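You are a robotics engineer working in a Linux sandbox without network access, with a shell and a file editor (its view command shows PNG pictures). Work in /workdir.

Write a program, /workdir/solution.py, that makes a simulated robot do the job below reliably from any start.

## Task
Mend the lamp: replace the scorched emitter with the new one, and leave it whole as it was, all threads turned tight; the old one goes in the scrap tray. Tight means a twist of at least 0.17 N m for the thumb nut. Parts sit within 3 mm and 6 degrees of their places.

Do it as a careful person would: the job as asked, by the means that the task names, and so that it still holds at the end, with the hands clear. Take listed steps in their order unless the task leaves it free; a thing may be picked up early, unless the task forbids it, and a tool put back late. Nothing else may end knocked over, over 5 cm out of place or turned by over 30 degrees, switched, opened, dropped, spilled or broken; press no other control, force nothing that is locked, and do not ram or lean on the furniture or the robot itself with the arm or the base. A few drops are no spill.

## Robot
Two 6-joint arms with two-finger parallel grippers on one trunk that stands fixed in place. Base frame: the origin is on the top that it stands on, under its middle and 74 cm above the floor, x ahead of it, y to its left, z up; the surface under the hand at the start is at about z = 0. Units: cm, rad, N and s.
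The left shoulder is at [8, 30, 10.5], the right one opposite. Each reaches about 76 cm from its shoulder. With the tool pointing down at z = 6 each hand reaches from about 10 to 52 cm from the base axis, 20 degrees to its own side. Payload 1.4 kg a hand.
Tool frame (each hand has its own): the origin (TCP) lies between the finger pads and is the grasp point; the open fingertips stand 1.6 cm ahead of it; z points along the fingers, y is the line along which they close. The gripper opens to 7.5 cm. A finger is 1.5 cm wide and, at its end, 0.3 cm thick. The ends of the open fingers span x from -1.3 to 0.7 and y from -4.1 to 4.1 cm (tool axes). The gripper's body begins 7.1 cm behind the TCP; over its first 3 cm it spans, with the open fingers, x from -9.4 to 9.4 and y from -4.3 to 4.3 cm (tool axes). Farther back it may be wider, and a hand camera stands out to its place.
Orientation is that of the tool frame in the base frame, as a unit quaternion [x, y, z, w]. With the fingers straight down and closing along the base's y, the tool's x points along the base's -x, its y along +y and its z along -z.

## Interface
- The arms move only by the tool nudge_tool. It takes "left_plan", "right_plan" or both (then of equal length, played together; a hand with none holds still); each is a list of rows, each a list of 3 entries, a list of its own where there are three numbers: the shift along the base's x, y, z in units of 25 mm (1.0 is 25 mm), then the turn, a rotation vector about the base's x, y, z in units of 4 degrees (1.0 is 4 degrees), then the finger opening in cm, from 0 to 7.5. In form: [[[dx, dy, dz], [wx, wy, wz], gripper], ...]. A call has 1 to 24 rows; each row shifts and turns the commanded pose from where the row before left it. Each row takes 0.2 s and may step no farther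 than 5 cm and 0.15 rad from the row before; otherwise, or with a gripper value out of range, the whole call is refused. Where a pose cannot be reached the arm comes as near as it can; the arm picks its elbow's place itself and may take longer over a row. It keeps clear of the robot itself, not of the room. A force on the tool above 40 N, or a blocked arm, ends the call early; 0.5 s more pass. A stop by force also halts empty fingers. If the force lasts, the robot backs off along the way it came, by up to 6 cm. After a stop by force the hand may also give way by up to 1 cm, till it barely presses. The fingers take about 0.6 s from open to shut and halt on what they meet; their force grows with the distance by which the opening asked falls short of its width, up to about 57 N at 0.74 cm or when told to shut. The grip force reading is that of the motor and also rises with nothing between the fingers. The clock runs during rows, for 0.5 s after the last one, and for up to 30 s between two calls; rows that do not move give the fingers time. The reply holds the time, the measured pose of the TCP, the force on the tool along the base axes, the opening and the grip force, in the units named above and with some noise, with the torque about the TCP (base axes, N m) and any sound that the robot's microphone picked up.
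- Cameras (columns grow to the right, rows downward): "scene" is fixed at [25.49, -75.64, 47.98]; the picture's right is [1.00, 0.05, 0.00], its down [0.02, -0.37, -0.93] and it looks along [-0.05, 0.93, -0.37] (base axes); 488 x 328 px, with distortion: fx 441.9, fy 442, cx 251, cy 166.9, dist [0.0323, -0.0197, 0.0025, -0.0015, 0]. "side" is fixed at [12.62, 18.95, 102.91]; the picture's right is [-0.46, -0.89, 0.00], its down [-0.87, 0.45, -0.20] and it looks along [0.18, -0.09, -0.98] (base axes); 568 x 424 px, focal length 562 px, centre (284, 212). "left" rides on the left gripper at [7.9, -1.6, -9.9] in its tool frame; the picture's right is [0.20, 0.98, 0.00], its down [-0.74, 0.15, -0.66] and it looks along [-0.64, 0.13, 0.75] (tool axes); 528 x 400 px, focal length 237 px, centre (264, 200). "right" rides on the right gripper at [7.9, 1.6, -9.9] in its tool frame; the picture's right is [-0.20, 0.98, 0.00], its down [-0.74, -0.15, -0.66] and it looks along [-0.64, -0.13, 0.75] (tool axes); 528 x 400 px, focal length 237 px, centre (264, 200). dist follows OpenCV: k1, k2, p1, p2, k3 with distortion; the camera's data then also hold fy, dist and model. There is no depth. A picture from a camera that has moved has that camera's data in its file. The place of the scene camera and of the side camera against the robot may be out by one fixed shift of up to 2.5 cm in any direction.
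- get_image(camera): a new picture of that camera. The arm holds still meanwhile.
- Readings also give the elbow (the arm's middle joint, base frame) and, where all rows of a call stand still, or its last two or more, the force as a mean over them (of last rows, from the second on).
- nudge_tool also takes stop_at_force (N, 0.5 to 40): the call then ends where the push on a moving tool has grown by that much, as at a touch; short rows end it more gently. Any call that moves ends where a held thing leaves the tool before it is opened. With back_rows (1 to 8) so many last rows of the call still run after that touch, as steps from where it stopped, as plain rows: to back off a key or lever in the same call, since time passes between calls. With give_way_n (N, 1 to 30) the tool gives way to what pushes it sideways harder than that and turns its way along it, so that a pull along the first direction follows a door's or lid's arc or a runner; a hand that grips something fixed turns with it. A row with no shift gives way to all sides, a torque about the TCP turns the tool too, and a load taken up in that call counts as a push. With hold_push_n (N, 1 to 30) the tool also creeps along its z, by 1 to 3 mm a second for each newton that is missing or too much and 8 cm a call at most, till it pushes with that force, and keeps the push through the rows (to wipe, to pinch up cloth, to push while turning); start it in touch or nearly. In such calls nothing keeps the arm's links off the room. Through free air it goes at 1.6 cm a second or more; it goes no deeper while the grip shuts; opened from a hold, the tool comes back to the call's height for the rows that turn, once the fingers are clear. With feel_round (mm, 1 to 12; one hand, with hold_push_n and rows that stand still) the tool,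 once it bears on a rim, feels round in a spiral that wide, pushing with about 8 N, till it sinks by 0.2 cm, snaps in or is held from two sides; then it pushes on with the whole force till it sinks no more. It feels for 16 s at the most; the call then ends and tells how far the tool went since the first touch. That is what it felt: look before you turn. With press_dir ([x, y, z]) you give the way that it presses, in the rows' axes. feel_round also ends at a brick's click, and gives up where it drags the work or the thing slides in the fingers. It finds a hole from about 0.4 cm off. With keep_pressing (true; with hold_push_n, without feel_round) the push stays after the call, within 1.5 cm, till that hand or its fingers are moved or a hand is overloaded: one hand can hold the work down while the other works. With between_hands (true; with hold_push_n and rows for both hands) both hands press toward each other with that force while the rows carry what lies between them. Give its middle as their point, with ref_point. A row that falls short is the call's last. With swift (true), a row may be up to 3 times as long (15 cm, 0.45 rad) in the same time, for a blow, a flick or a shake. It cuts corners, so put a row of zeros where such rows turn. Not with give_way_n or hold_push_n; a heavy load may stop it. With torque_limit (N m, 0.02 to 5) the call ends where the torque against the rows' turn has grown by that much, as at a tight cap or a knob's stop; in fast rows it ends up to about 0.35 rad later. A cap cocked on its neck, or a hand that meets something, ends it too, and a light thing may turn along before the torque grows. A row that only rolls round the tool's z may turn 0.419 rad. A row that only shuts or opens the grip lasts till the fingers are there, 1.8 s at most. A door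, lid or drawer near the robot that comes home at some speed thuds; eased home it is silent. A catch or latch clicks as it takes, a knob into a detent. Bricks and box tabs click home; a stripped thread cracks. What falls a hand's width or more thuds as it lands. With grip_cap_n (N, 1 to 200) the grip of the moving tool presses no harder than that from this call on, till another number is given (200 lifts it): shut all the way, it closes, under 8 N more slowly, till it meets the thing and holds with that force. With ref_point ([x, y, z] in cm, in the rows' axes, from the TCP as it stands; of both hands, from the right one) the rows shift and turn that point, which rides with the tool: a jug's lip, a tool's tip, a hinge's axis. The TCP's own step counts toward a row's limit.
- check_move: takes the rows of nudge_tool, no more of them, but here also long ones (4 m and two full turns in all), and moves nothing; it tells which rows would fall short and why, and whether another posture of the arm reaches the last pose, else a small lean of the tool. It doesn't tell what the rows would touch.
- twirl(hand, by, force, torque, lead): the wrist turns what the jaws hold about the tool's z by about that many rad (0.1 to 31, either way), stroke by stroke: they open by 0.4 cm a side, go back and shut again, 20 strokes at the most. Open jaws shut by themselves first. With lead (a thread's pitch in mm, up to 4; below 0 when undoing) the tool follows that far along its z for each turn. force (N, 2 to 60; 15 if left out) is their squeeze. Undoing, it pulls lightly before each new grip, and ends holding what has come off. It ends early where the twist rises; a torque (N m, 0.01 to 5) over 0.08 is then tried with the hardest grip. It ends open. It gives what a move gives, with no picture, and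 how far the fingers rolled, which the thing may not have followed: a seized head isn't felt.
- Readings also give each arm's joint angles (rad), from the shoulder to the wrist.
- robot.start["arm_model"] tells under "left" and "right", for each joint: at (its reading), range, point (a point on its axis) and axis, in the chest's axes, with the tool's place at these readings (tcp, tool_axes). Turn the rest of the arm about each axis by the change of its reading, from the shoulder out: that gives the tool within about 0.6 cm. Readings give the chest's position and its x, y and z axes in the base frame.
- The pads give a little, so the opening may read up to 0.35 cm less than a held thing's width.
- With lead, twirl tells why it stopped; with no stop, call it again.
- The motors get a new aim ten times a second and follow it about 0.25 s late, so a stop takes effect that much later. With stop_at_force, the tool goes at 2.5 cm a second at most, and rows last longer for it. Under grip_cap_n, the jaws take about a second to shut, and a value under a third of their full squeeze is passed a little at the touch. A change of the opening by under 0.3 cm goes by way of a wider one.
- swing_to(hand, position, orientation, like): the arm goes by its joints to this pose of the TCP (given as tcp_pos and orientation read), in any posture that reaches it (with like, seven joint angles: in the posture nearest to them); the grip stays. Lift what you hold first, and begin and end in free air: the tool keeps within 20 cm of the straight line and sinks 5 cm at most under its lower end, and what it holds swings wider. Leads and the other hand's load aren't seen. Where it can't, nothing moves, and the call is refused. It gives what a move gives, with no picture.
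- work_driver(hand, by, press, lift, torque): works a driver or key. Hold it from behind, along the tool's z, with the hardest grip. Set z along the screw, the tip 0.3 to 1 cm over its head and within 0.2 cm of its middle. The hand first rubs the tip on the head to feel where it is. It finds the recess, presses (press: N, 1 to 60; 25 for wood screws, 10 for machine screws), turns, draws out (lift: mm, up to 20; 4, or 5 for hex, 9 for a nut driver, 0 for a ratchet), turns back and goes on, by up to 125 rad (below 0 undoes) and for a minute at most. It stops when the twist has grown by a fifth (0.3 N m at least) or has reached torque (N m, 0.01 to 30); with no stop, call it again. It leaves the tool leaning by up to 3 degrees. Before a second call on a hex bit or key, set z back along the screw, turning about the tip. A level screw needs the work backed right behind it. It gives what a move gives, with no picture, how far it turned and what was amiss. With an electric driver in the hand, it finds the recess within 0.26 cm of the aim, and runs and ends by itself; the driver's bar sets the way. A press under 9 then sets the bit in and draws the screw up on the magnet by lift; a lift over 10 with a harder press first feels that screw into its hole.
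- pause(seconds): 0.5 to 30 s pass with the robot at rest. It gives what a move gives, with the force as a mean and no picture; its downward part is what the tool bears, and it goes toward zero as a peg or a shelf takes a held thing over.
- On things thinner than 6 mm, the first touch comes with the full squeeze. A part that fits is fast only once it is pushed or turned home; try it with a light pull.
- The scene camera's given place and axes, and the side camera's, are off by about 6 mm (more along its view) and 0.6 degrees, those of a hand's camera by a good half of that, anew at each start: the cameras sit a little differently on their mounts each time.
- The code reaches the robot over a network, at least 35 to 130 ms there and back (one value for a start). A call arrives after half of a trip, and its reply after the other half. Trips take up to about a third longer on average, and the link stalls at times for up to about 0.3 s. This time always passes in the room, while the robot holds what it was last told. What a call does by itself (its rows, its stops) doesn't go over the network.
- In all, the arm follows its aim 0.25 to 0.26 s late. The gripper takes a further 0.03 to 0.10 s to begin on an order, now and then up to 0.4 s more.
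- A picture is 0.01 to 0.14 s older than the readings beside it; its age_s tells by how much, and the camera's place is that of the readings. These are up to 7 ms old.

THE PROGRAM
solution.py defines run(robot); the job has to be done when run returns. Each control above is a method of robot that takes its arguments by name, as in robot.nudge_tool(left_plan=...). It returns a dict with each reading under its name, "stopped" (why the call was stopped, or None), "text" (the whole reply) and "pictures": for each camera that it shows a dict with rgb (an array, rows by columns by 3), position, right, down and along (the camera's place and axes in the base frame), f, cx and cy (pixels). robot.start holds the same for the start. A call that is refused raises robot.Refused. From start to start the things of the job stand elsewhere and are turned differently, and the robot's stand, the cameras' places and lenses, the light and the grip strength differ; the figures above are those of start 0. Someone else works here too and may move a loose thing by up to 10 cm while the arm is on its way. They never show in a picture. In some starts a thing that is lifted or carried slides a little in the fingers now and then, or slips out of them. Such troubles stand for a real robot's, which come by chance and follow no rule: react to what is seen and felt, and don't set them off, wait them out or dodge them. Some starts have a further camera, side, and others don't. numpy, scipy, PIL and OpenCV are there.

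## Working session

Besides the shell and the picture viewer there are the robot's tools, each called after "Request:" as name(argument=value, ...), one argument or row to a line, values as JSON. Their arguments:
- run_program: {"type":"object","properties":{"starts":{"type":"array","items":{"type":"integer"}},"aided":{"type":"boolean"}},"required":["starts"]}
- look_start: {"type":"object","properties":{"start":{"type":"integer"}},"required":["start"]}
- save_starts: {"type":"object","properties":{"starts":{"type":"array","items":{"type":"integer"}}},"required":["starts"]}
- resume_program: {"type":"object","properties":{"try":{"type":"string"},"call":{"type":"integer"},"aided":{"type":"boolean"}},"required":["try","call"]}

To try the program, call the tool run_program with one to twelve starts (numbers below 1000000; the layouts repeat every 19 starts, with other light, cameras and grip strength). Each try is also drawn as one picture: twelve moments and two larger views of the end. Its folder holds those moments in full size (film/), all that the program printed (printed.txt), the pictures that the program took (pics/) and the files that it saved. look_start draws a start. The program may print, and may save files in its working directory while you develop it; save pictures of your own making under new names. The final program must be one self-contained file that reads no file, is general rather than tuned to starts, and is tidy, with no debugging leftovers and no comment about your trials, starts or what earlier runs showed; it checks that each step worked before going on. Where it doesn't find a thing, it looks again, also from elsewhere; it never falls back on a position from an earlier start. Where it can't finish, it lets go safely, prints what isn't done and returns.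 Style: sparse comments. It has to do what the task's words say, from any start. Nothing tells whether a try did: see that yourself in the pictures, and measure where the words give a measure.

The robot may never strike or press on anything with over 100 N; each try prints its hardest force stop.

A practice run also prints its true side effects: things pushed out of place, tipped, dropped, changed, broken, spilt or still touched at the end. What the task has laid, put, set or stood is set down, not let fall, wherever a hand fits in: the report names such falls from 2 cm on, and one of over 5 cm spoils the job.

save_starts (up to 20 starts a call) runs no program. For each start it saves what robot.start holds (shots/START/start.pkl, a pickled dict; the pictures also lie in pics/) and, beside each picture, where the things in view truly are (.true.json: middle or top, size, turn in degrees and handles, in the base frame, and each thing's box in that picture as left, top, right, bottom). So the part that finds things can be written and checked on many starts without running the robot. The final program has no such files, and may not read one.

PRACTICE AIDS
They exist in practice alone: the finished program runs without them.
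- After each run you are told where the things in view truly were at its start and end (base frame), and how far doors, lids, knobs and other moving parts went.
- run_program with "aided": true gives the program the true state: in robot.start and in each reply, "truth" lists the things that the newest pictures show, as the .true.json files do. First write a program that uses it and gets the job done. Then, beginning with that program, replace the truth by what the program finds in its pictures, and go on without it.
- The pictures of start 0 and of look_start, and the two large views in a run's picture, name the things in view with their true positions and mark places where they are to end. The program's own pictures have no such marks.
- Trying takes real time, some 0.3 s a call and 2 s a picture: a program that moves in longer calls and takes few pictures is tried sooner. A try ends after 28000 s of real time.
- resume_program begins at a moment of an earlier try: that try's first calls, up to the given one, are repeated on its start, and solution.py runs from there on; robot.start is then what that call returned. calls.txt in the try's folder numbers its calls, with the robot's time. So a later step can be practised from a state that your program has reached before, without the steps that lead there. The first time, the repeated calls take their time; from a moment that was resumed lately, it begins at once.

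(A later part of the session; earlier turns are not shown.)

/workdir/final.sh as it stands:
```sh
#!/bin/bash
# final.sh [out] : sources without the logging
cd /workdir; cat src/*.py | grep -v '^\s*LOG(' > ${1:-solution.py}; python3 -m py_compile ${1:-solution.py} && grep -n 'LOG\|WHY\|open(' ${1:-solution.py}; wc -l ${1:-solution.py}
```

Request:
run_program(
  starts=[430,431,432,433,434,435,436,437,438,439],
)

```text
start 430: the program ran to its end; ended at 838 s after 435 calls; force stops 0; side effects: none; picture: runs/041_start430/film.png
truly, at the start (base frame, cm): new emitter middle [20.5, 9.3, 0.6], turned 152.0 degrees; window frame middle [28.8, -5.5, 6.7], turned -90.0 degrees; thumb nut middle [28.8, -2.1, 7.9], turned -90.0 degrees; thumb nut middle [28.8, -8.9, 7.9], turned -90.0 degrees; scorched emitter middle [28.8, -5.5, 5.6], turned -90.0 degrees; lamp scrap top [29.8, -34.5, 0.4], turned -90.0 degrees; scrap tray middle [29.8, -34.5, 1.5], turned -90.0 degrees; leaflet middle [51.9, -3.0, 13.3], turned -88.0 degrees; check valve middle [26.4, -64.5, 1.5], turned -90.0 degrees; check valve middle [25.8, -69.5, 1.5], turned -90.0 degrees
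truly, at the end (base frame, cm): new emitter middle [28.8, -5.5, 5.6], turned -90.0 degrees; window frame middle [28.8, -5.5, 6.7], turned -89.0 degrees; thumb nut middle [28.8, -2.1, 7.9], turned 117.0 degrees; thumb nut middle [28.8, -8.9, 7.9], turned 69.0 degrees; scorched emitter middle [29.5, -34.7, 1.0], turned -106.0 degrees; lamp scrap top [29.8, -34.5, 0.4], turned -90.0 degrees; scrap tray middle [29.8, -34.5, 1.5], turned -90.0 degrees; check valve middle [25.8, -59.5, 1.5], turned -90.0 degrees; check valve middle [26.4, -64.5, 1.5], turned -90.0 degrees; check valve middle [25.8, -69.5, 1.5], turned -90.0 degrees; leaflet middle [51.9, -3.0, 13.3], turned -88.0 degrees
The lamp is mended.

start 431: the program ran to its end; ended at 780 s after 415 calls; force stops 0; side effects: none; picture: runs/041_start431/film.png
truly, at the start (base frame, cm): new emitter middle [39.5, 4.0, 0.6], turned 105.0 degrees; window frame middle [33.8, 19.5, 6.7], turned -90.0 degrees; thumb nut middle [33.8, 22.9, 7.9], turned -90.0 degrees; thumb nut middle [33.8, 16.1, 7.9], turned -90.0 degrees; scorched emitter middle [33.8, 19.5, 5.6], turned -90.0 degrees; dosing tip middle [40.8, -35.3, 2.6], turned -90.0 degrees; dosing tip middle [40.8, -39.5, 2.6], turned -90.0 degrees; check valve middle [30.8, -34.5, 1.5], turned -90.0 degrees; leaflet middle [55.8, 28.7, 13.3], turned -89.0 degrees; tip board middle [40.8, -39.5, 0.9], turned -90.0 degrees; check valve middle [31.4, -39.5, 1.5], turned -90.0 degrees; dosing tip middle [40.8, -43.7, 2.6], turned -90.0 degrees; check valve middle [30.8, -44.5, 1.5], turned -90.0 degrees; scrap tray middle [34.8, -9.5, 1.5], turned -90.0 degrees; leaflet middle [62.7, -62.5, 13.3], turned -90.0 degrees
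truly, at the end (base frame, cm): new emitter middle [33.8, 19.5, 5.6], turned 90.0 degrees; window frame middle [33.8, 19.5, 6.7], turned -89.0 degrees; thumb nut middle [33.8, 22.9, 7.9], turned 97.0 degrees; thumb nut middle [33.8, 16.1, 7.9], turned 72.0 degrees; scorched emitter middle [34.8, -8.9, 1.0], turned -87.0 degrees; lamp scrap top [34.8, -9.5, 0.4], turned -90.0 degrees; check valve middle [31.4, -39.5, 1.5], turned -90.0 degrees; check valve middle [30.8, -34.5, 1.5], turned -90.0 degrees; check valve middle [30.8, -44.5, 1.5], turned -90.0 degrees; dosing tip middle [40.8, -39.5, 2.6], turned -90.0 degrees; dosing tip middle [40.8, -35.3, 2.6], turned -90.0 degrees; dosing tip middle [40.8, -43.7, 2.6], turned -90.0 degrees; tip board middle [40.8, -39.5, 0.9], turned -90.0 degrees; leaflet middle [55.8, 28.7, 13.3], turned -89.0 degrees; scrap tray middle [34.8, -9.5, 1.5], turned -90.0 degrees; leaflet middle [62.7, -62.5, 13.3], turned -90.0 degrees
The lamp is mended.

start 432: the program ran to its end; ended at 801 s after 435 calls; force stops 0; side effects: none; picture: runs/041_start432/film.png
truly, at the start (base frame, cm): new emitter middle [21.7, 15.6, 0.6], turned -114.0 degrees; window frame middle [33.8, 19.5, 6.7], turned -90.0 degrees; thumb nut middle [33.8, 22.9, 7.9], turned -90.0 degrees; thumb nut middle [33.8, 16.1, 7.9], turned -90.0 degrees; scorched emitter middle [33.8, 19.5, 5.6], turned -90.0 degrees; lamp scrap top [31.7, -7.3, 0.4], turned -170.0 degrees; dosing tip middle [40.8, -35.3, 2.6], turned -90.0 degrees; dosing tip middle [40.8, -39.5, 2.6], turned -90.0 degrees; check valve middle [30.8, -34.5, 1.5], turned -90.0 degrees; tip board middle [40.8, -39.5, 0.9], turned -90.0 degrees; check valve middle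 [31.4, -39.5, 1.5], turned -90.0 degrees; dosing tip middle [40.8, -43.7, 2.6], turned -90.0 degrees; leaflet middle [54.5, 18.2, 13.3], turned -93.0 degrees; check valve middle [30.8, -44.5, 1.5], turned -90.0 degrees; scrap tray middle [31.7, -7.3, 1.5], turned -170.0 degrees; leaflet middle [62.7, -62.5, 13.3], turned -90.0 degrees
truly, at the end (base frame, cm): new emitter middle [33.8, 19.5, 5.6], turned -90.0 degrees; window frame middle [33.8, 19.6, 6.7], turned -90.0 degrees; thumb nut middle [33.8, 22.9, 7.9], turned 97.0 degrees; thumb nut middle [33.8, 16.1, 7.9], turned 114.0 degrees; scorched emitter middle [31.4, -7.0, 1.0], turned -141.0 degrees; lamp scrap top [31.7, -7.3, 0.4], turned -170.0 degrees; check valve middle [31.4, -39.5, 1.5], turned -90.0 degrees; check valve middle [30.8, -34.5, 1.5], turned -90.0 degrees; check valve middle [30.8, -44.5, 1.5], turned -90.0 degrees; dosing tip middle [40.8, -39.5, 2.6], turned -90.0 degrees; dosing tip middle [40.8, -35.3, 2.6], turned -90.0 degrees; dosing tip middle [40.8, -43.7, 2.6], turned -90.0 degrees; tip board middle [40.8, -39.5, 0.9], turned -90.0 degrees; scrap tray middle [31.7, -7.3, 1.5], turned -170.0 degrees; leaflet middle [54.5, 18.2, 13.3], turned -93.0 degrees; leaflet middle [62.7, -62.5, 13.3], turned -90.0 degrees
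The lamp is mended.

start 433: the program ran to its end; ended at 758 s after 402 calls; force stops 0; side effects: none; picture: runs/041_start433/film.png
truly, at the start (base frame, cm): new emitter middle [21.4, -9.8, 0.6], turned -14.0 degrees; window frame middle [33.8, -10.5, 6.7], turned -90.0 degrees; thumb nut middle [33.8, -7.1, 7.9], turned -90.0 degrees; thumb nut middle [33.8, -13.9, 7.9], turned -90.0 degrees; lamp scrap top [26.6, -25.8, 0.4], turned 173.0 degrees; scrap tray middle [26.6, -25.8, 1.5], turned 173.0 degrees; leaflet middle [53.1, -2.2, 13.3], turned -80.0 degrees
truly, at the end (base frame, cm): new emitter middle [33.8, -10.5, 5.6], turned 90.0 degrees; window frame middle [33.8, -10.4, 6.7], turned -89.0 degrees; thumb nut middle [33.8, -7.1, 7.9], turned 86.0 degrees; thumb nut middle [33.8, -13.9, 7.9], turned 179.0 degrees; scorched emitter middle [26.2, -25.9, 1.0], turned -101.0 degrees; lamp scrap top [26.6, -25.8, 0.4], turned 173.0 degrees; scrap tray middle [26.6, -25.8, 1.5], turned 173.0 degrees; check valve middle [30.8, -64.5, 1.5], turned -90.0 degrees; check valve middle [31.4, -69.5, 1.5], turned -90.0 degrees; check valve middle [30.8, -74.5, 1.5], turned -90.0 degrees
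The lamp is mended.

start 434: the program ran to its end; ended at 759 s after 413 calls; force stops 0; side effects: none; picture: runs/041_start434/film.png
truly, at the start (base frame, cm): new emitter middle [35.4, -3.4, 0.6], turned -17.0 degrees; window frame middle [28.8, -5.5, 6.7], turned -90.0 degrees; thumb nut middle [28.8, -2.1, 7.9], turned -90.0 degrees; thumb nut middle [28.8, -8.9, 7.9], turned -90.0 degrees; scorched emitter middle [28.8, -5.5, 5.6], turned -90.0 degrees; lamp scrap top [34.5, -24.7, 0.4], turned -162.0 degrees; scrap tray middle [34.5, -24.7, 1.5], turned -162.0 degrees; leaflet middle [58.6, -0.4, 13.3], turned -103.0 degrees; tip board middle [35.8, -64.5, 0.9], turned -90.0 degrees; check valve middle [25.8, -69.5, 1.5], turned -90.0 degrees
truly, at the end (base frame, cm): new emitter middle [28.8, -5.5, 5.6], turned 90.0 degrees; window frame middle [28.8, -5.5, 6.7], turned -89.0 degrees; thumb nut middle [28.8, -2.1, 7.9], turned 107.0 degrees; thumb nut middle [28.8, -8.9, 7.9], turned 77.0 degrees; scorched emitter middle [34.3, -24.6, 1.0], turned -100.0 degrees; lamp scrap top [34.5, -24.7, 0.4], turned -162.0 degrees; scrap tray middle [34.5, -24.7, 1.5], turned -162.0 degrees; check valve middle [25.8, -59.5, 1.5], turned -90.0 degrees; check valve middle [26.4, -64.5, 1.5], turned -90.0 degrees; tip board middle [35.8, -64.5, 0.9], turned -90.0 degrees; check valve middle [25.8, -69.5, 1.5], turned -90.0 degrees
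The lamp is mended.

start 435: the program ran to its end; ended at 833 s after 445 calls; force stops 0; side effects: none; picture: runs/041_start435/film.png
truly, at the start (base frame, cm): new emitter middle [42.2, 15.2, 0.6], turned -5.0 degrees; window frame middle [33.8, 19.5, 6.7], turned -90.0 degrees; thumb nut middle [33.8, 22.9, 7.9], turned -90.0 degrees; thumb nut middle [33.8, 16.1, 7.9], turned -90.0 degrees; scorched emitter middle [33.8, 19.5, 5.6], turned -90.0 degrees; lamp scrap top [34.8, -9.5, 0.4], turned -90.0 degrees; dosing tip middle [40.8, -35.3, 2.6], turned -90.0 degrees; dosing tip middle [40.8, -39.5, 2.6], turned -90.0 degrees; check valve middle [30.8, -34.5, 1.5], turned -90.0 degrees; tip board middle [40.8, -39.5, 0.9], turned -90.0 degrees; check valve middle [31.4, -39.5, 1.5], turned -90.0 degrees; dosing tip middle [40.8, -43.7, 2.6], turned -90.0 degrees; check valve middle [30.8, -44.5, 1.5], turned -90.0 degrees; leaflet middle [63.5, 27.6, 13.3], turned -96.0 degrees; scrap tray middle [34.8, -9.5, 1.5], turned -90.0 degrees; leaflet middle [62.7, -62.5, 13.3], turned -90.0 degrees
truly, at the end (base frame, cm): new emitter middle [33.8, 19.5, 5.6], turned -90.0 degrees; window frame middle [33.8, 19.5, 6.7], turned -90.0 degrees; thumb nut middle [33.8, 22.9, 7.9], turned 100.0 degrees; thumb nut middle [33.8, 16.1, 7.9], turned 95.0 degrees; scorched emitter middle [34.8, -9.1, 1.0], turned -86.0 degrees; lamp scrap top [34.8, -9.5, 0.4], turned -90.0 degrees; check valve middle [31.4, -39.5, 1.5], turned -90.0 degrees; check valve middle [30.8, -34.5, 1.5], turned -90.0 degrees; check valve middle [30.8, -44.5, 1.5], turned -90.0 degrees; dosing tip middle [40.8, -39.5, 2.6], turned -90.0 degrees; dosing tip middle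 [40.8, -35.3, 2.6], turned -90.0 degrees; dosing tip middle [40.8, -43.7, 2.6], turned -90.0 degrees; tip board middle [40.8, -39.5, 0.9], turned -90.0 degrees; scrap tray middle [34.8, -9.5, 1.5], turned -90.0 degrees; leaflet middle [63.5, 27.6, 13.3], turned -96.0 degrees; leaflet middle [62.7, -62.5, 13.3], turned -90.0 degrees
The lamp is mended.

start 436: the program ran to its end; ended at 759 s after 408 calls; force stops 0; side effects: none; picture: runs/041_start436/film.png
truly, at the start (base frame, cm): new emitter middle [23.4, -16.1, 0.6], turned 137.0 degrees; window frame middle [28.8, -5.5, 6.7], turned -90.0 degrees; thumb nut middle [28.8, -2.1, 7.9], turned -90.0 degrees; thumb nut middle [28.8, -8.9, 7.9], turned -90.0 degrees; scorched emitter middle [28.8, -5.5, 5.6], turned -90.0 degrees; lamp scrap top [35.7, -22.6, 0.4], turned -14.0 degrees; scrap tray middle [35.7, -22.6, 1.5], turned -14.0 degrees; leaflet middle [54.3, -0.8, 13.3], turned -88.0 degrees; check valve middle [26.4, -64.5, 1.5], turned -90.0 degrees; check valve middle [25.8, -69.5, 1.5], turned -90.0 degrees
truly, at the end (base frame, cm): new emitter middle [28.8, -5.5, 5.6], turned -90.0 degrees; window frame middle [28.8, -5.5, 6.7], turned -90.0 degrees; thumb nut middle [28.8, -2.1, 7.9], turned 90.0 degrees; thumb nut middle [28.8, -8.9, 7.9], turned 89.0 degrees; scorched emitter middle [35.5, -22.7, 1.0], turned -98.0 degrees; lamp scrap top [35.7, -22.6, 0.4], turned -14.0 degrees; scrap tray middle [35.7, -22.6, 1.5], turned -14.0 degrees; check valve middle [25.8, -59.5, 1.5], turned -90.0 degrees; check valve middle [26.4, -64.5, 1.5], turned -90.0 degrees; tip board middle [35.8, -64.5, 0.9], turned -90.0 degrees; check valve middle [25.8, -69.5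, 1.5], turned -90.0 degrees
The lamp is mended.

start 437: the program ran to its end; ended at 801 s after 420 calls; force stops 0; side effects: none; picture: runs/041_start437/film.png
truly, at the start (base frame, cm): new emitter middle [20.9, 11.8, 0.6], turned 94.0 degrees; window frame middle [33.8, 19.5, 6.7], turned -90.0 degrees; thumb nut middle [33.8, 22.9, 7.9], turned -90.0 degrees; thumb nut middle [33.8, 16.1, 7.9], turned -90.0 degrees; scorched emitter middle [33.8, 19.5, 5.6], turned -90.0 degrees; lamp scrap top [34.8, -9.5, 0.4], turned -90.0 degrees; dosing tip middle [40.8, -35.3, 2.6], turned -90.0 degrees; dosing tip middle [40.8, -39.5, 2.6], turned -90.0 degrees; check valve middle [30.8, -34.5, 1.5], turned -90.0 degrees; tip board middle [40.8, -39.5, 0.9], turned -90.0 degrees; check valve middle [31.4, -39.5, 1.5], turned -90.0 degrees; dosing tip middle [40.8, -43.7, 2.6], turned -90.0 degrees; check valve middle [30.8, -44.5, 1.5], turned -90.0 degrees; leaflet middle [62.5, 28.1, 13.3], turned -74.0 degrees; scrap tray middle [34.8, -9.5, 1.5], turned -90.0 degrees; leaflet middle [62.7, -62.5, 13.3], turned -90.0 degrees
truly, at the end (base frame, cm): new emitter middle [33.8, 19.5, 5.6], turned 90.0 degrees; window frame middle [33.8, 19.5, 6.7], turned -90.0 degrees; thumb nut middle [33.8, 22.9, 7.9], turned 102.0 degrees; thumb nut middle [33.8, 16.1, 7.9], turned 159.0 degrees; scorched emitter middle [34.6, -9.3, 1.0], turned -87.0 degrees; lamp scrap top [34.8, -9.5, 0.4], turned -90.0 degrees; check valve middle [31.4, -39.5, 1.5], turned -90.0 degrees; check valve middle [30.8, -34.5, 1.5], turned -90.0 degrees; check valve middle [30.8, -44.5, 1.5], turned -90.0 degrees; dosing tip middle [40.8, -39.5, 2.6], turned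 -90.0 degrees; dosing tip middle [40.8, -35.3, 2.6], turned -90.0 degrees; dosing tip middle [40.8, -43.7, 2.6], turned -90.0 degrees; tip board middle [40.8, -39.5, 0.9], turned -90.0 degrees; scrap tray middle [34.8, -9.5, 1.5], turned -90.0 degrees; leaflet middle [62.5, 28.1, 13.3], turned -74.0 degrees; leaflet middle [62.7, -62.5, 13.3], turned -90.0 degrees
The lamp is mended.

start 438: the program ran to its end; ended at 793 s after 431 calls; force stops 0; side effects: none; picture: runs/041_start438/film.png
truly, at the start (base frame, cm): new emitter middle [34.2, -22.4, 0.6], turned 10.0 degrees; window frame middle [33.8, -10.5, 6.7], turned -90.0 degrees; thumb nut middle [33.8, -7.1, 7.9], turned -90.0 degrees; thumb nut middle [33.8, -13.9, 7.9], turned -90.0 degrees; scorched emitter middle [33.8, -10.5, 5.6], turned -90.0 degrees; lamp scrap top [33.6, -35.7, 0.4], turned -64.0 degrees; scrap tray middle [33.6, -35.7, 1.5], turned -64.0 degrees; leaflet middle [55.6, -2.7, 13.3], turned -73.0 degrees; check valve middle [31.4, -69.5, 1.5], turned -90.0 degrees
truly, at the end (base frame, cm): new emitter middle [33.8, -10.5, 5.6], turned 90.0 degrees; window frame middle [33.8, -10.5, 6.7], turned -89.0 degrees; thumb nut middle [33.8, -7.1, 7.9], turned 88.0 degrees; thumb nut middle [33.8, -13.9, 7.9], turned 67.0 degrees; scorched emitter middle [33.4, -35.7, 1.0], turned -106.0 degrees; lamp scrap top [33.6, -35.7, 0.4], turned -64.0 degrees; scrap tray middle [33.6, -35.7, 1.5], turned -64.0 degrees; check valve middle [30.8, -64.5, 1.5], turned -90.0 degrees; check valve middle [31.4, -69.5, 1.5], turned -90.0 degrees; check valve middle [30.8, -74.5, 1.5], turned -90.0 degrees
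The lamp is mended.

start 439: the program ran to its end; ended at 777 s after 408 calls; force stops 0; side effects: none; picture: runs/041_start439/film.png
truly, at the start (base frame, cm): new emitter middle [29.1, 5.1, 0.6], turned 160.0 degrees; window frame middle [28.8, -5.5, 6.7], turned -90.0 degrees; thumb nut middle [28.8, -2.1, 7.9], turned -90.0 degrees; thumb nut middle [28.8, -8.9, 7.9], turned -90.0 degrees; scorched emitter middle [28.8, -5.5, 5.6], turned -90.0 degrees; lamp scrap top [35.4, -24.6, 0.4], turned -7.0 degrees; scrap tray middle [35.4, -24.6, 1.5], turned -7.0 degrees; leaflet middle [54.6, 6.9, 13.3], turned -79.0 degrees
truly, at the end (base frame, cm): new emitter middle [28.8, -5.5, 5.6], turned -90.0 degrees; window frame middle [28.8, -5.5, 6.7], turned -89.0 degrees; thumb nut middle [28.8, -2.1, 7.9], turned 82.0 degrees; thumb nut middle [28.8, -8.9, 7.9], turned 106.0 degrees; scorched emitter middle [35.0, -24.7, 1.0], turned -101.0 degrees; lamp scrap top [35.4, -24.6, 0.4], turned -7.0 degrees; scrap tray middle [35.4, -24.6, 1.5], turned -7.0 degrees; check valve middle [25.8, -59.5, 1.5], turned -90.0 degrees; check valve middle [26.4, -64.5, 1.5], turned -90.0 degrees; tip board middle [35.8, -64.5, 0.9], turned -90.0 degrees; check valve middle [25.8, -69.5, 1.5], turned -90.0 degrees; leaflet middle [54.6, 6.9, 13.3], turned -79.0 degrees
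The lamp is mended.
```

```bash
cd /workdir && cat > tr.sh <<'E'
#!/bin/bash
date; for d in runs/$1*; do echo "== ${d: -3} chip $(awk '$3=="chip"{printf "%.1f ",$4}' $d/out.txt)"; awk '$3=="TROUBLE"||$3=="FOUND"||($3=="SAYS"&&!/left the tool/){print substr($0,1,130)} /Error/{print}' $d/out.txt | head -${2:-8}; done
E
chmod +x tr.sh; ./tr.sh 041
```

```text
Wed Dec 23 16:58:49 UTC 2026
== 430 chip 3.5 
221 440 TROUBLE the thumb nut slipped out
225 450 FOUND thumb nut [ 31.52 -17.33   1.23] 39 90
== 431 chip 2.8 
== 432 chip 2.8 
169 368 TROUBLE the new emitter slipped out
173 377 FOUND new emitter [22.   15.07 -0.01] 156 0
== 433 chip 3.2 
69 172 TROUBLE the thumb nut slipped out
73 180 FOUND thumb nut [26.11 -4.53 -0.03] 130 0
== 434 chip 3.5 
== 435 chip 2.9 
== 436 chip 3.5 
== 437 chip 3.0 
179 394 FOUND new emitter [15.55  4.84 -0.01] -171 0
== 438 chip 3.2 
== 439 chip 3.4 
```

```bash
cd /workdir && cat > y84.py <<'E'
import glob,sys,numpy as np
rows=[]
for d in sorted(sum([glob.glob('runs/'+a+'*') for a in sys.argv[1:]],[])):
    step='';fr=[];passes=[];last=None
    for l in open(d+'/out.txt'):
        p=l.split()
        if len(p)<3: continue
        if p[2]=='STEP': step=' '.join(p[3:])
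        if p[2]=='turn' and float(p[7])<3:
            a,t=float(p[3]),float(p[5])
            if step.startswith('screw'): fr.append(t)
            if step.startswith('tighten'):
                if last is None or int(p[0])-last>6: passes.append([])
                passes[-1].append((a,t));last=int(p[0])
    rows.append((np.median(fr),*[max(t for a,t in q) for q in passes[-2:]],*[0.9-q[-1][0] for q in passes[-2:]],len(passes),max(t for q in passes for a,t in q)))
R=np.array(rows);np.set_printoptions(precision=2,suppress=True)
print('friction, peak twist of last two passes, their angles, passes, max');print(len(R));print(np.percentile(R,[0,10,50,90,100],axis=0))
E
python3 y84.py 036 037 039 041; grep -A60 'STEP tighten' runs/041_start433/out.txt | grep ' turn ' | cut -d' ' -f1,4,6 | tr '\n' ';'; sed -n '/STEP tighten/,$p' runs/041_start433/out.txt | grep ' turn ' | cut -d' ' -f1,4,6 | tail -12 | tr '\n' ';'
```

```text
friction, peak twist of last two passes, their angles, passes, max
40
[[0.05 0.44 0.43 0.07 0.07 4.   0.45]
 [0.06 0.45 0.48 0.31 0.07 5.   0.5 ]
 [0.07 0.49 0.55 0.38 0.07 5.   0.57]
 [0.08 0.54 0.64 0.45 0.21 5.   0.66]
 [0.09 0.62 0.69 0.55 0.29 6.   0.7 ]]
318 0.83 0.11;319 0.71 0.07;320 0.56 0.06;321 0.39 0.1;322 0.26 0.08;323 0.12 0.12;324 0.01 0.05;325 -0.17 0.07;326 -0.32 0.1;327 -0.45 0.11;328 -0.57 0.09;329 -0.71 0.12;330 -0.82 0.15;331 -0.91 0.18;332 -0.98 0.24;333 -1.05 0.26;343 0.83 0.09;344 0.69 0.1;345 0.56 0.11;346 0.43 0.15;347 0.34 0.1;348 0.21 0.11;349 0.08 0.15;350 -0.01 0.11;351 -0.14 0.13;352 -0.24 0.14;353 -0.34 0.15;354 -0.44 0.17;355 -0.51 0.23;356 -0.58 0.21;357 -0.65 0.25;358 -0.72 0.26;366 0.83 0.4;367 0.76 0.49;377 0.83 0.28;378 0.69 0.35;356 -0.58 0.21;357 -0.65 0.25;358 -0.72 0.26;366 0.83 0.4;367 0.76 0.49;377 0.83 0.28;378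 0.69 0.35;379 0.61 0.4;380 0.54 0.45;389 0.83 0.36;390 0.76 0.43;391 0.69 0.66;
```

```bash
cd /workdir && ls runs | tail -1 && rm -rf src_041 && cp -r src src_041 && ./final.sh /tmp/fin.py; python3 unused.py; awk 'length>120' /tmp/fin.py | wc -l; grep -n 'print(\|truth\|pickle\|import ' /tmp/fin.py; echo; grep -n '#' /tmp/fin.py | grep -v -- '-----'
```

```text
041_start439
2208 /tmp/fin.py
0
2:import collections
3:import contextlib
4:import functools
5:import itertools
7:import cv2
8:import numpy as np
9:from scipy.optimize import least_squares
10:from scipy.spatial import ConvexHull
11:from scipy.spatial.distance import cdist
12:from scipy.spatial.transform import Rotation
2181:        print(f'Nothing is done: {trouble}.')
2200:        print('The lamp is mended.')
2202:        print(f'Stopped: {trouble}. Not done: {", ".join(name for name, _ in steps)}.')
2208:        print(f'The hand is not clear: {trouble}.')

154:        self.edges = np.zeros((0, 7))  # point, tangent, weight
155:        self.rounds = np.zeros((0, 8))  # point on the axis, axis, signed radius, weight
156:        self.specks = np.zeros((0, 7))  # point, normal, colour
157:        self.blanks = np.zeros((0, 3))  # points amid plain faces
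418:    # Samples on one line of sight, as on a face seen edge-on, count only once in the score.
452:# Cuts through a finger: z, x from, x to, y from, y to.
585:    # Brass that mirrors the table looks green.
672:            # Neighbours of a better guess come later, so that several places stay in the running.
706:# A joint rests under a command of SAG from its angle, and trails a moving command by DRAG.
709:# A command held for one row moves a joint by KICK_GAIN times what it has beyond KICK.
815:            # The robot keeps its command to a tenth of a millimetre.
1487:        # A tilted part can also be taken by its edges, with the fingers level.
1547:            # Of the tray, only the walls count.
1556:        # The part may rub along the lamp, which is fixed, but along nothing else.
1571:        # For a drag, the fingers part along the thing's length, which keeps them off the glass or the chip.
1579:                # The fingers' slanted back would ride up on the part.
1624:                # Till the hand has got there, the grip counts as one that failed.
1647:            # Metal loses its colour in the hand's shadow.
1667:                # Squeezed by its edges, a tilted part rears up till the fingers have its faces.
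1673:                # The fingers tell an emitter's length from its width better than the picture does.
1721:        # A part that is held by its faces can only be tipped onto one of them. One on edge must not topple.
1836:                # What has fallen into the tray is set down anew only if the fingers get at it.
1923:                # The shoulder alone lowers the hand with the least swerve.
1975:STROKE, LEAD = 1.7, 0.1 / (2 * np.pi)  # a stroke turns the hand from -STROKE to STROKE; cm per rad
1976:THREAD = 0.61  # a nut comes off this high over its seat
1979:TIGHT = 0.38  # N m beyond the friction, well over the 0.17 asked for
```

```bash
cd /workdir && sed -n 1,30p src/a_geom.py; grep -v '^\s*LOG(' src/c_view.py
```

```text
"""Replaces the scorched emitter of the UV lamp. Lengths in cm, angles in rad, poses as 4x4 matrices."""
import collections
import contextlib
import functools
import itertools

import cv2
import numpy as np
from scipy.optimize import least_squares
from scipy.spatial import ConvexHull
from scipy.spatial.distance import cdist
from scipy.spatial.transform import Rotation

DEG = np.pi / 180
X, Y, Z = np.eye(3)
RANDOM = np.random.default_rng(0)


# ---------------------------------------------------------------- geometry

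def rot(vector):
    return cv2.Rodrigues(np.asarray(vector, float))[0]


def rotvec(R):
    return Rotation.from_matrix(R).as_rotvec()


def pose(p=(0, 0, 0), R=np.eye(3)):
    T = np.eye(4)


# ---------------------------------------------------------------- finding things in a hand camera's picture

def colour_masks(rgb, fingers):
    """The camera's colour cast is taken out roughly by the grey fingers, then by the teal table."""
    r, g, b = np.log(cv2.GaussianBlur(rgb, (0, 0), 1.0) + 6).transpose(2, 0, 1)
    u, v, light = r - g, b - g, np.exp(g)
    u, v = u - np.median(u[fingers]) - 0.07, v - np.median(v[fingers]) - 0.04
    teal = (u < -0.22) & (abs(v) < 0.25) & (light > 45)
    if teal.mean() > 0.05:
        u, v = u - np.median(u[teal]) - 0.44, v - np.median(v[teal])
    table = (u < -0.22) & (abs(v) < 0.17) & (light > 40)
    red = (u > 0.45) & (v > -0.35 * u)
    # Brass that mirrors the table looks green.
    warm = ((u - v > 0.3) & (v < -0.15) | (v < -0.28)) & ~red
    grey = ~table & ~red & ~warm & (light > 45)
    warm |= (light > 150) & (cv2.morphologyEx(warm.astype(np.uint8), cv2.MORPH_CLOSE, disc(7)) > 0)
    return np.array([table, ~table, red, warm, grey, grey & (light > 60), ~table & ~red & (light < 110), light < 40])


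class View(Picture):
    """A hand camera's picture, taken at the joint readings q. world is the base's pose in the camera's frame."""

    def __init__(self, data, mount, gap, q, tool):
        super().__init__(data)
        self.shot, self.world = (data, gap, q), mount @ inv(tool)
        self.blind = self.shadow([apply(mount, hull) for hull in finger_hulls(gap) + [PALM]], 5)
        self.blind[[0, -1]] = self.blind[:, [0, -1]] = 1
        self.colours = colour_masks(self.rgb, self.blind > 0) & (self.blind == 0)
        self.moot = self.blind > 0
        for gradient in self.rough:
            gradient[self.blind > 0] = 0

    def matches(self, specks, T):
        """The specks' places, how well each has its colour, and how squarely it is seen."""
        turn = np.swapaxes(T[..., :3, :3], -1, -2)
        points, normals = specks[..., :3] @ turn + T[..., None, :3, 3], specks[..., 3:6] @ turn
        rays, up = unit(points), self.world[:3, 2]
        square = abs((rays * normals).sum(axis=-1))
        mirrors_table = rays @ up + 2 * square * (normals @ up) < 0
        coloured = self.colours[(specks[..., 6].astype(int),) + self.pixels(points)]
        return points, np.maximum(coloured, 0.5 * mirrors_table), square + 0.1

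    def likeness(self, model, T, others=()):
        """The share of the model's open specks that have their colour, and the share of its near side that is open."""
        points, matches, weights = self.matches(model.specks[~model.hides(inv(T)[:3, 3], model.specks[:, :3])], T)
        keep = self.open_to_view(points, others)
        matches = np.maximum(matches, 0.4 * (self.moot | self.colours[BLACK])[self.pixels(points)])
        return matches @ (weights * keep) / max(weights @ keep, 1), keep.mean()

    def clutter(self, model, T, others=()):
        """The share of the model's plain faces in which the picture has edges."""
        points = apply(T, model.blanks[~model.hides(inv(T)[:3, 3], model.blanks)])
        rows, keep = self.visible(model, T)
        amid = (cdist(self.project(points), self.project(apply(T, rows[keep, :3]))) > 2.5).all(axis=1)
        at = self.pixels(points[amid & self.open_to_view(points, others)])
        edges = np.hypot(norm(self.gx[at]), norm(self.gy[at])) > 0.06 * (norm(self.rgb[at]) + 30)
        return edges.sum() / (len(edges) + 5)

    def spill(self, model, T):
        """The share of a band round the model that has its colour too."""
        band = self.shadow([apply(T, model.outline)], 17) > self.shadow([apply(T, model.outline)], 7)
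        return (self.colours[model.colour] & band).sum() / (band.sum() + 1)

    def merit(self, model, fit, others):
        looks = self.likeness(model, fit.T, others)[0] - self.spill(model, fit.T)
        return fit.score + 60 * looks - 50 * self.clutter(model, fit.T, others)

    def glass_on_top(self, T):
        """The frame's bore mirrors the table, and looks as blue as that only through the window's glass."""
        far = -unit(inv(T)[:3, 3] * (1, 1, 0))
        wall = [1.5 * rot(a * Z) @ far + z * Z for a in np.linspace(-0.7, 0.7, 40) for z in (0.4, 0.5, 0.6, 0.7)]
        bore = self.rgb[self.pixels(apply(T, wall))].mean(axis=0)
        ratio = (bore + 4) / (np.median(self.rgb[self.colours[TABLE]], axis=0) + 4)
        return ratio[2] > 0.955 * ratio[1]

    def chip_is_pale(self, T):
        """The new emitter's chip has about three times the blue of its rim, the scorched one's hardly more."""
        face = grid(*[np.linspace(-1.6, 1.6, 17)] * 2)
        blue, size = self.rgb[self.pixels(apply(T, face + 1.2 * Z))][:, 2] + 8, abs(face).max(axis=1)
        return np.median(blue[size < 1.05]) > 1.8 * np.median(blue[size > 1.35])

    def rate(self, model, places, edges=True):
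        ratings = []
        for part in np.array_split(places, 1 + len(places) // 800):
            rows, specks = model.shown(part)
            points, matches, weights = self.matches(specks, part)
            rating = np.average(np.maximum(matches, 0.6 * self.moot[self.pixels(points)]), axis=1, weights=weights)
            ratings.append(rating + self.scores(rows, part) if edges else rating)
        return np.concatenate(ratings)

    def climb(self, model, middles, free, count=192):
        """From many poses of the model's middle in the base frame to its few best poses in the camera's."""
        if not len(middles):
            return []

        def placed(guesses):
            return (self.world @ guesses @ pose(-model.middle)).astype(np.float32)

        def best(guesses, ratings, n):
            # Neighbours of a better guess come later, so that several places stay in the running.
            guesses, crowd, ranks = guesses[np.argsort(-ratings)[:40 * n]], collections.Counter(), []
            for i, cell in enumerate(map(tuple, np.c_[guesses[:, :3, 3] / model.radius, guesses[:, :3, 2]].round())):
                crowd[cell] += 1
                ranks.append((i + n / 2) * crowd[cell])
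            return guesses[np.argsort(ranks)[:n]]
        middles = best(middles, self.rate(model, placed(middles), edges=False), count)
        spread = np.r_[[0.25 + 0.05 * model.radius] * 3, [0.16] * 3] * free
        for _ in range(8):
            n = len(middles)
            nudges = RANDOM.normal(size=(n, 8 + 12 * count // n, 6)) * spread
            nudges[:, 0] = 0
            turns = Rotation.from_rotvec(nudges[..., 3:].reshape(-1, 3)).as_matrix().reshape(n, -1, 3, 3)
            young = poses(middles[:, None, :3, 3] + nudges[..., :3], turns @ middles[:, None, :3, :3])
            ratings = self.rate(model, placed(young)).reshape(n, -1)
            middles = young.reshape(n, -1, 4, 4)[np.arange(n), ratings.argmax(axis=1)]
            middles, spread = best(middles, ratings.max(axis=1), max(8, int(0.6 * n))), 0.75 * spread
        return [pose(T[:3, 3], Rotation.from_matrix(T[:3, :3]).as_matrix()) for T in placed(middles)]


def lying(model, ground, ups, turns=24):
    """Poses of the model's middle for all these points of the ground, upward axes and turns."""
    guesses = []
    for up in ups:
        tipped = Rotation.align_vectors([Z, X], [up, np.cross(up, np.roll(up, 1))])[0].as_matrix()
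        turned = np.array([rot(2 * np.pi * k / turns * Z) @ tipped for k in range(turns)])
        guesses.append(poses(ground[:, None] + ((model.middle - model.outline) @ up).max() * Z, turned))
    return np.concatenate(guesses)
```

```bash
cd /workdir && ./final.sh && md5sum solution.py /tmp/fin.py && cp solution.py final_042.py
```

```text
2208 solution.py
4e652053ecff5456c30b70c91e907f77  solution.py
4e652053ecff5456c30b70c91e907f77  /tmp/fin.py
```

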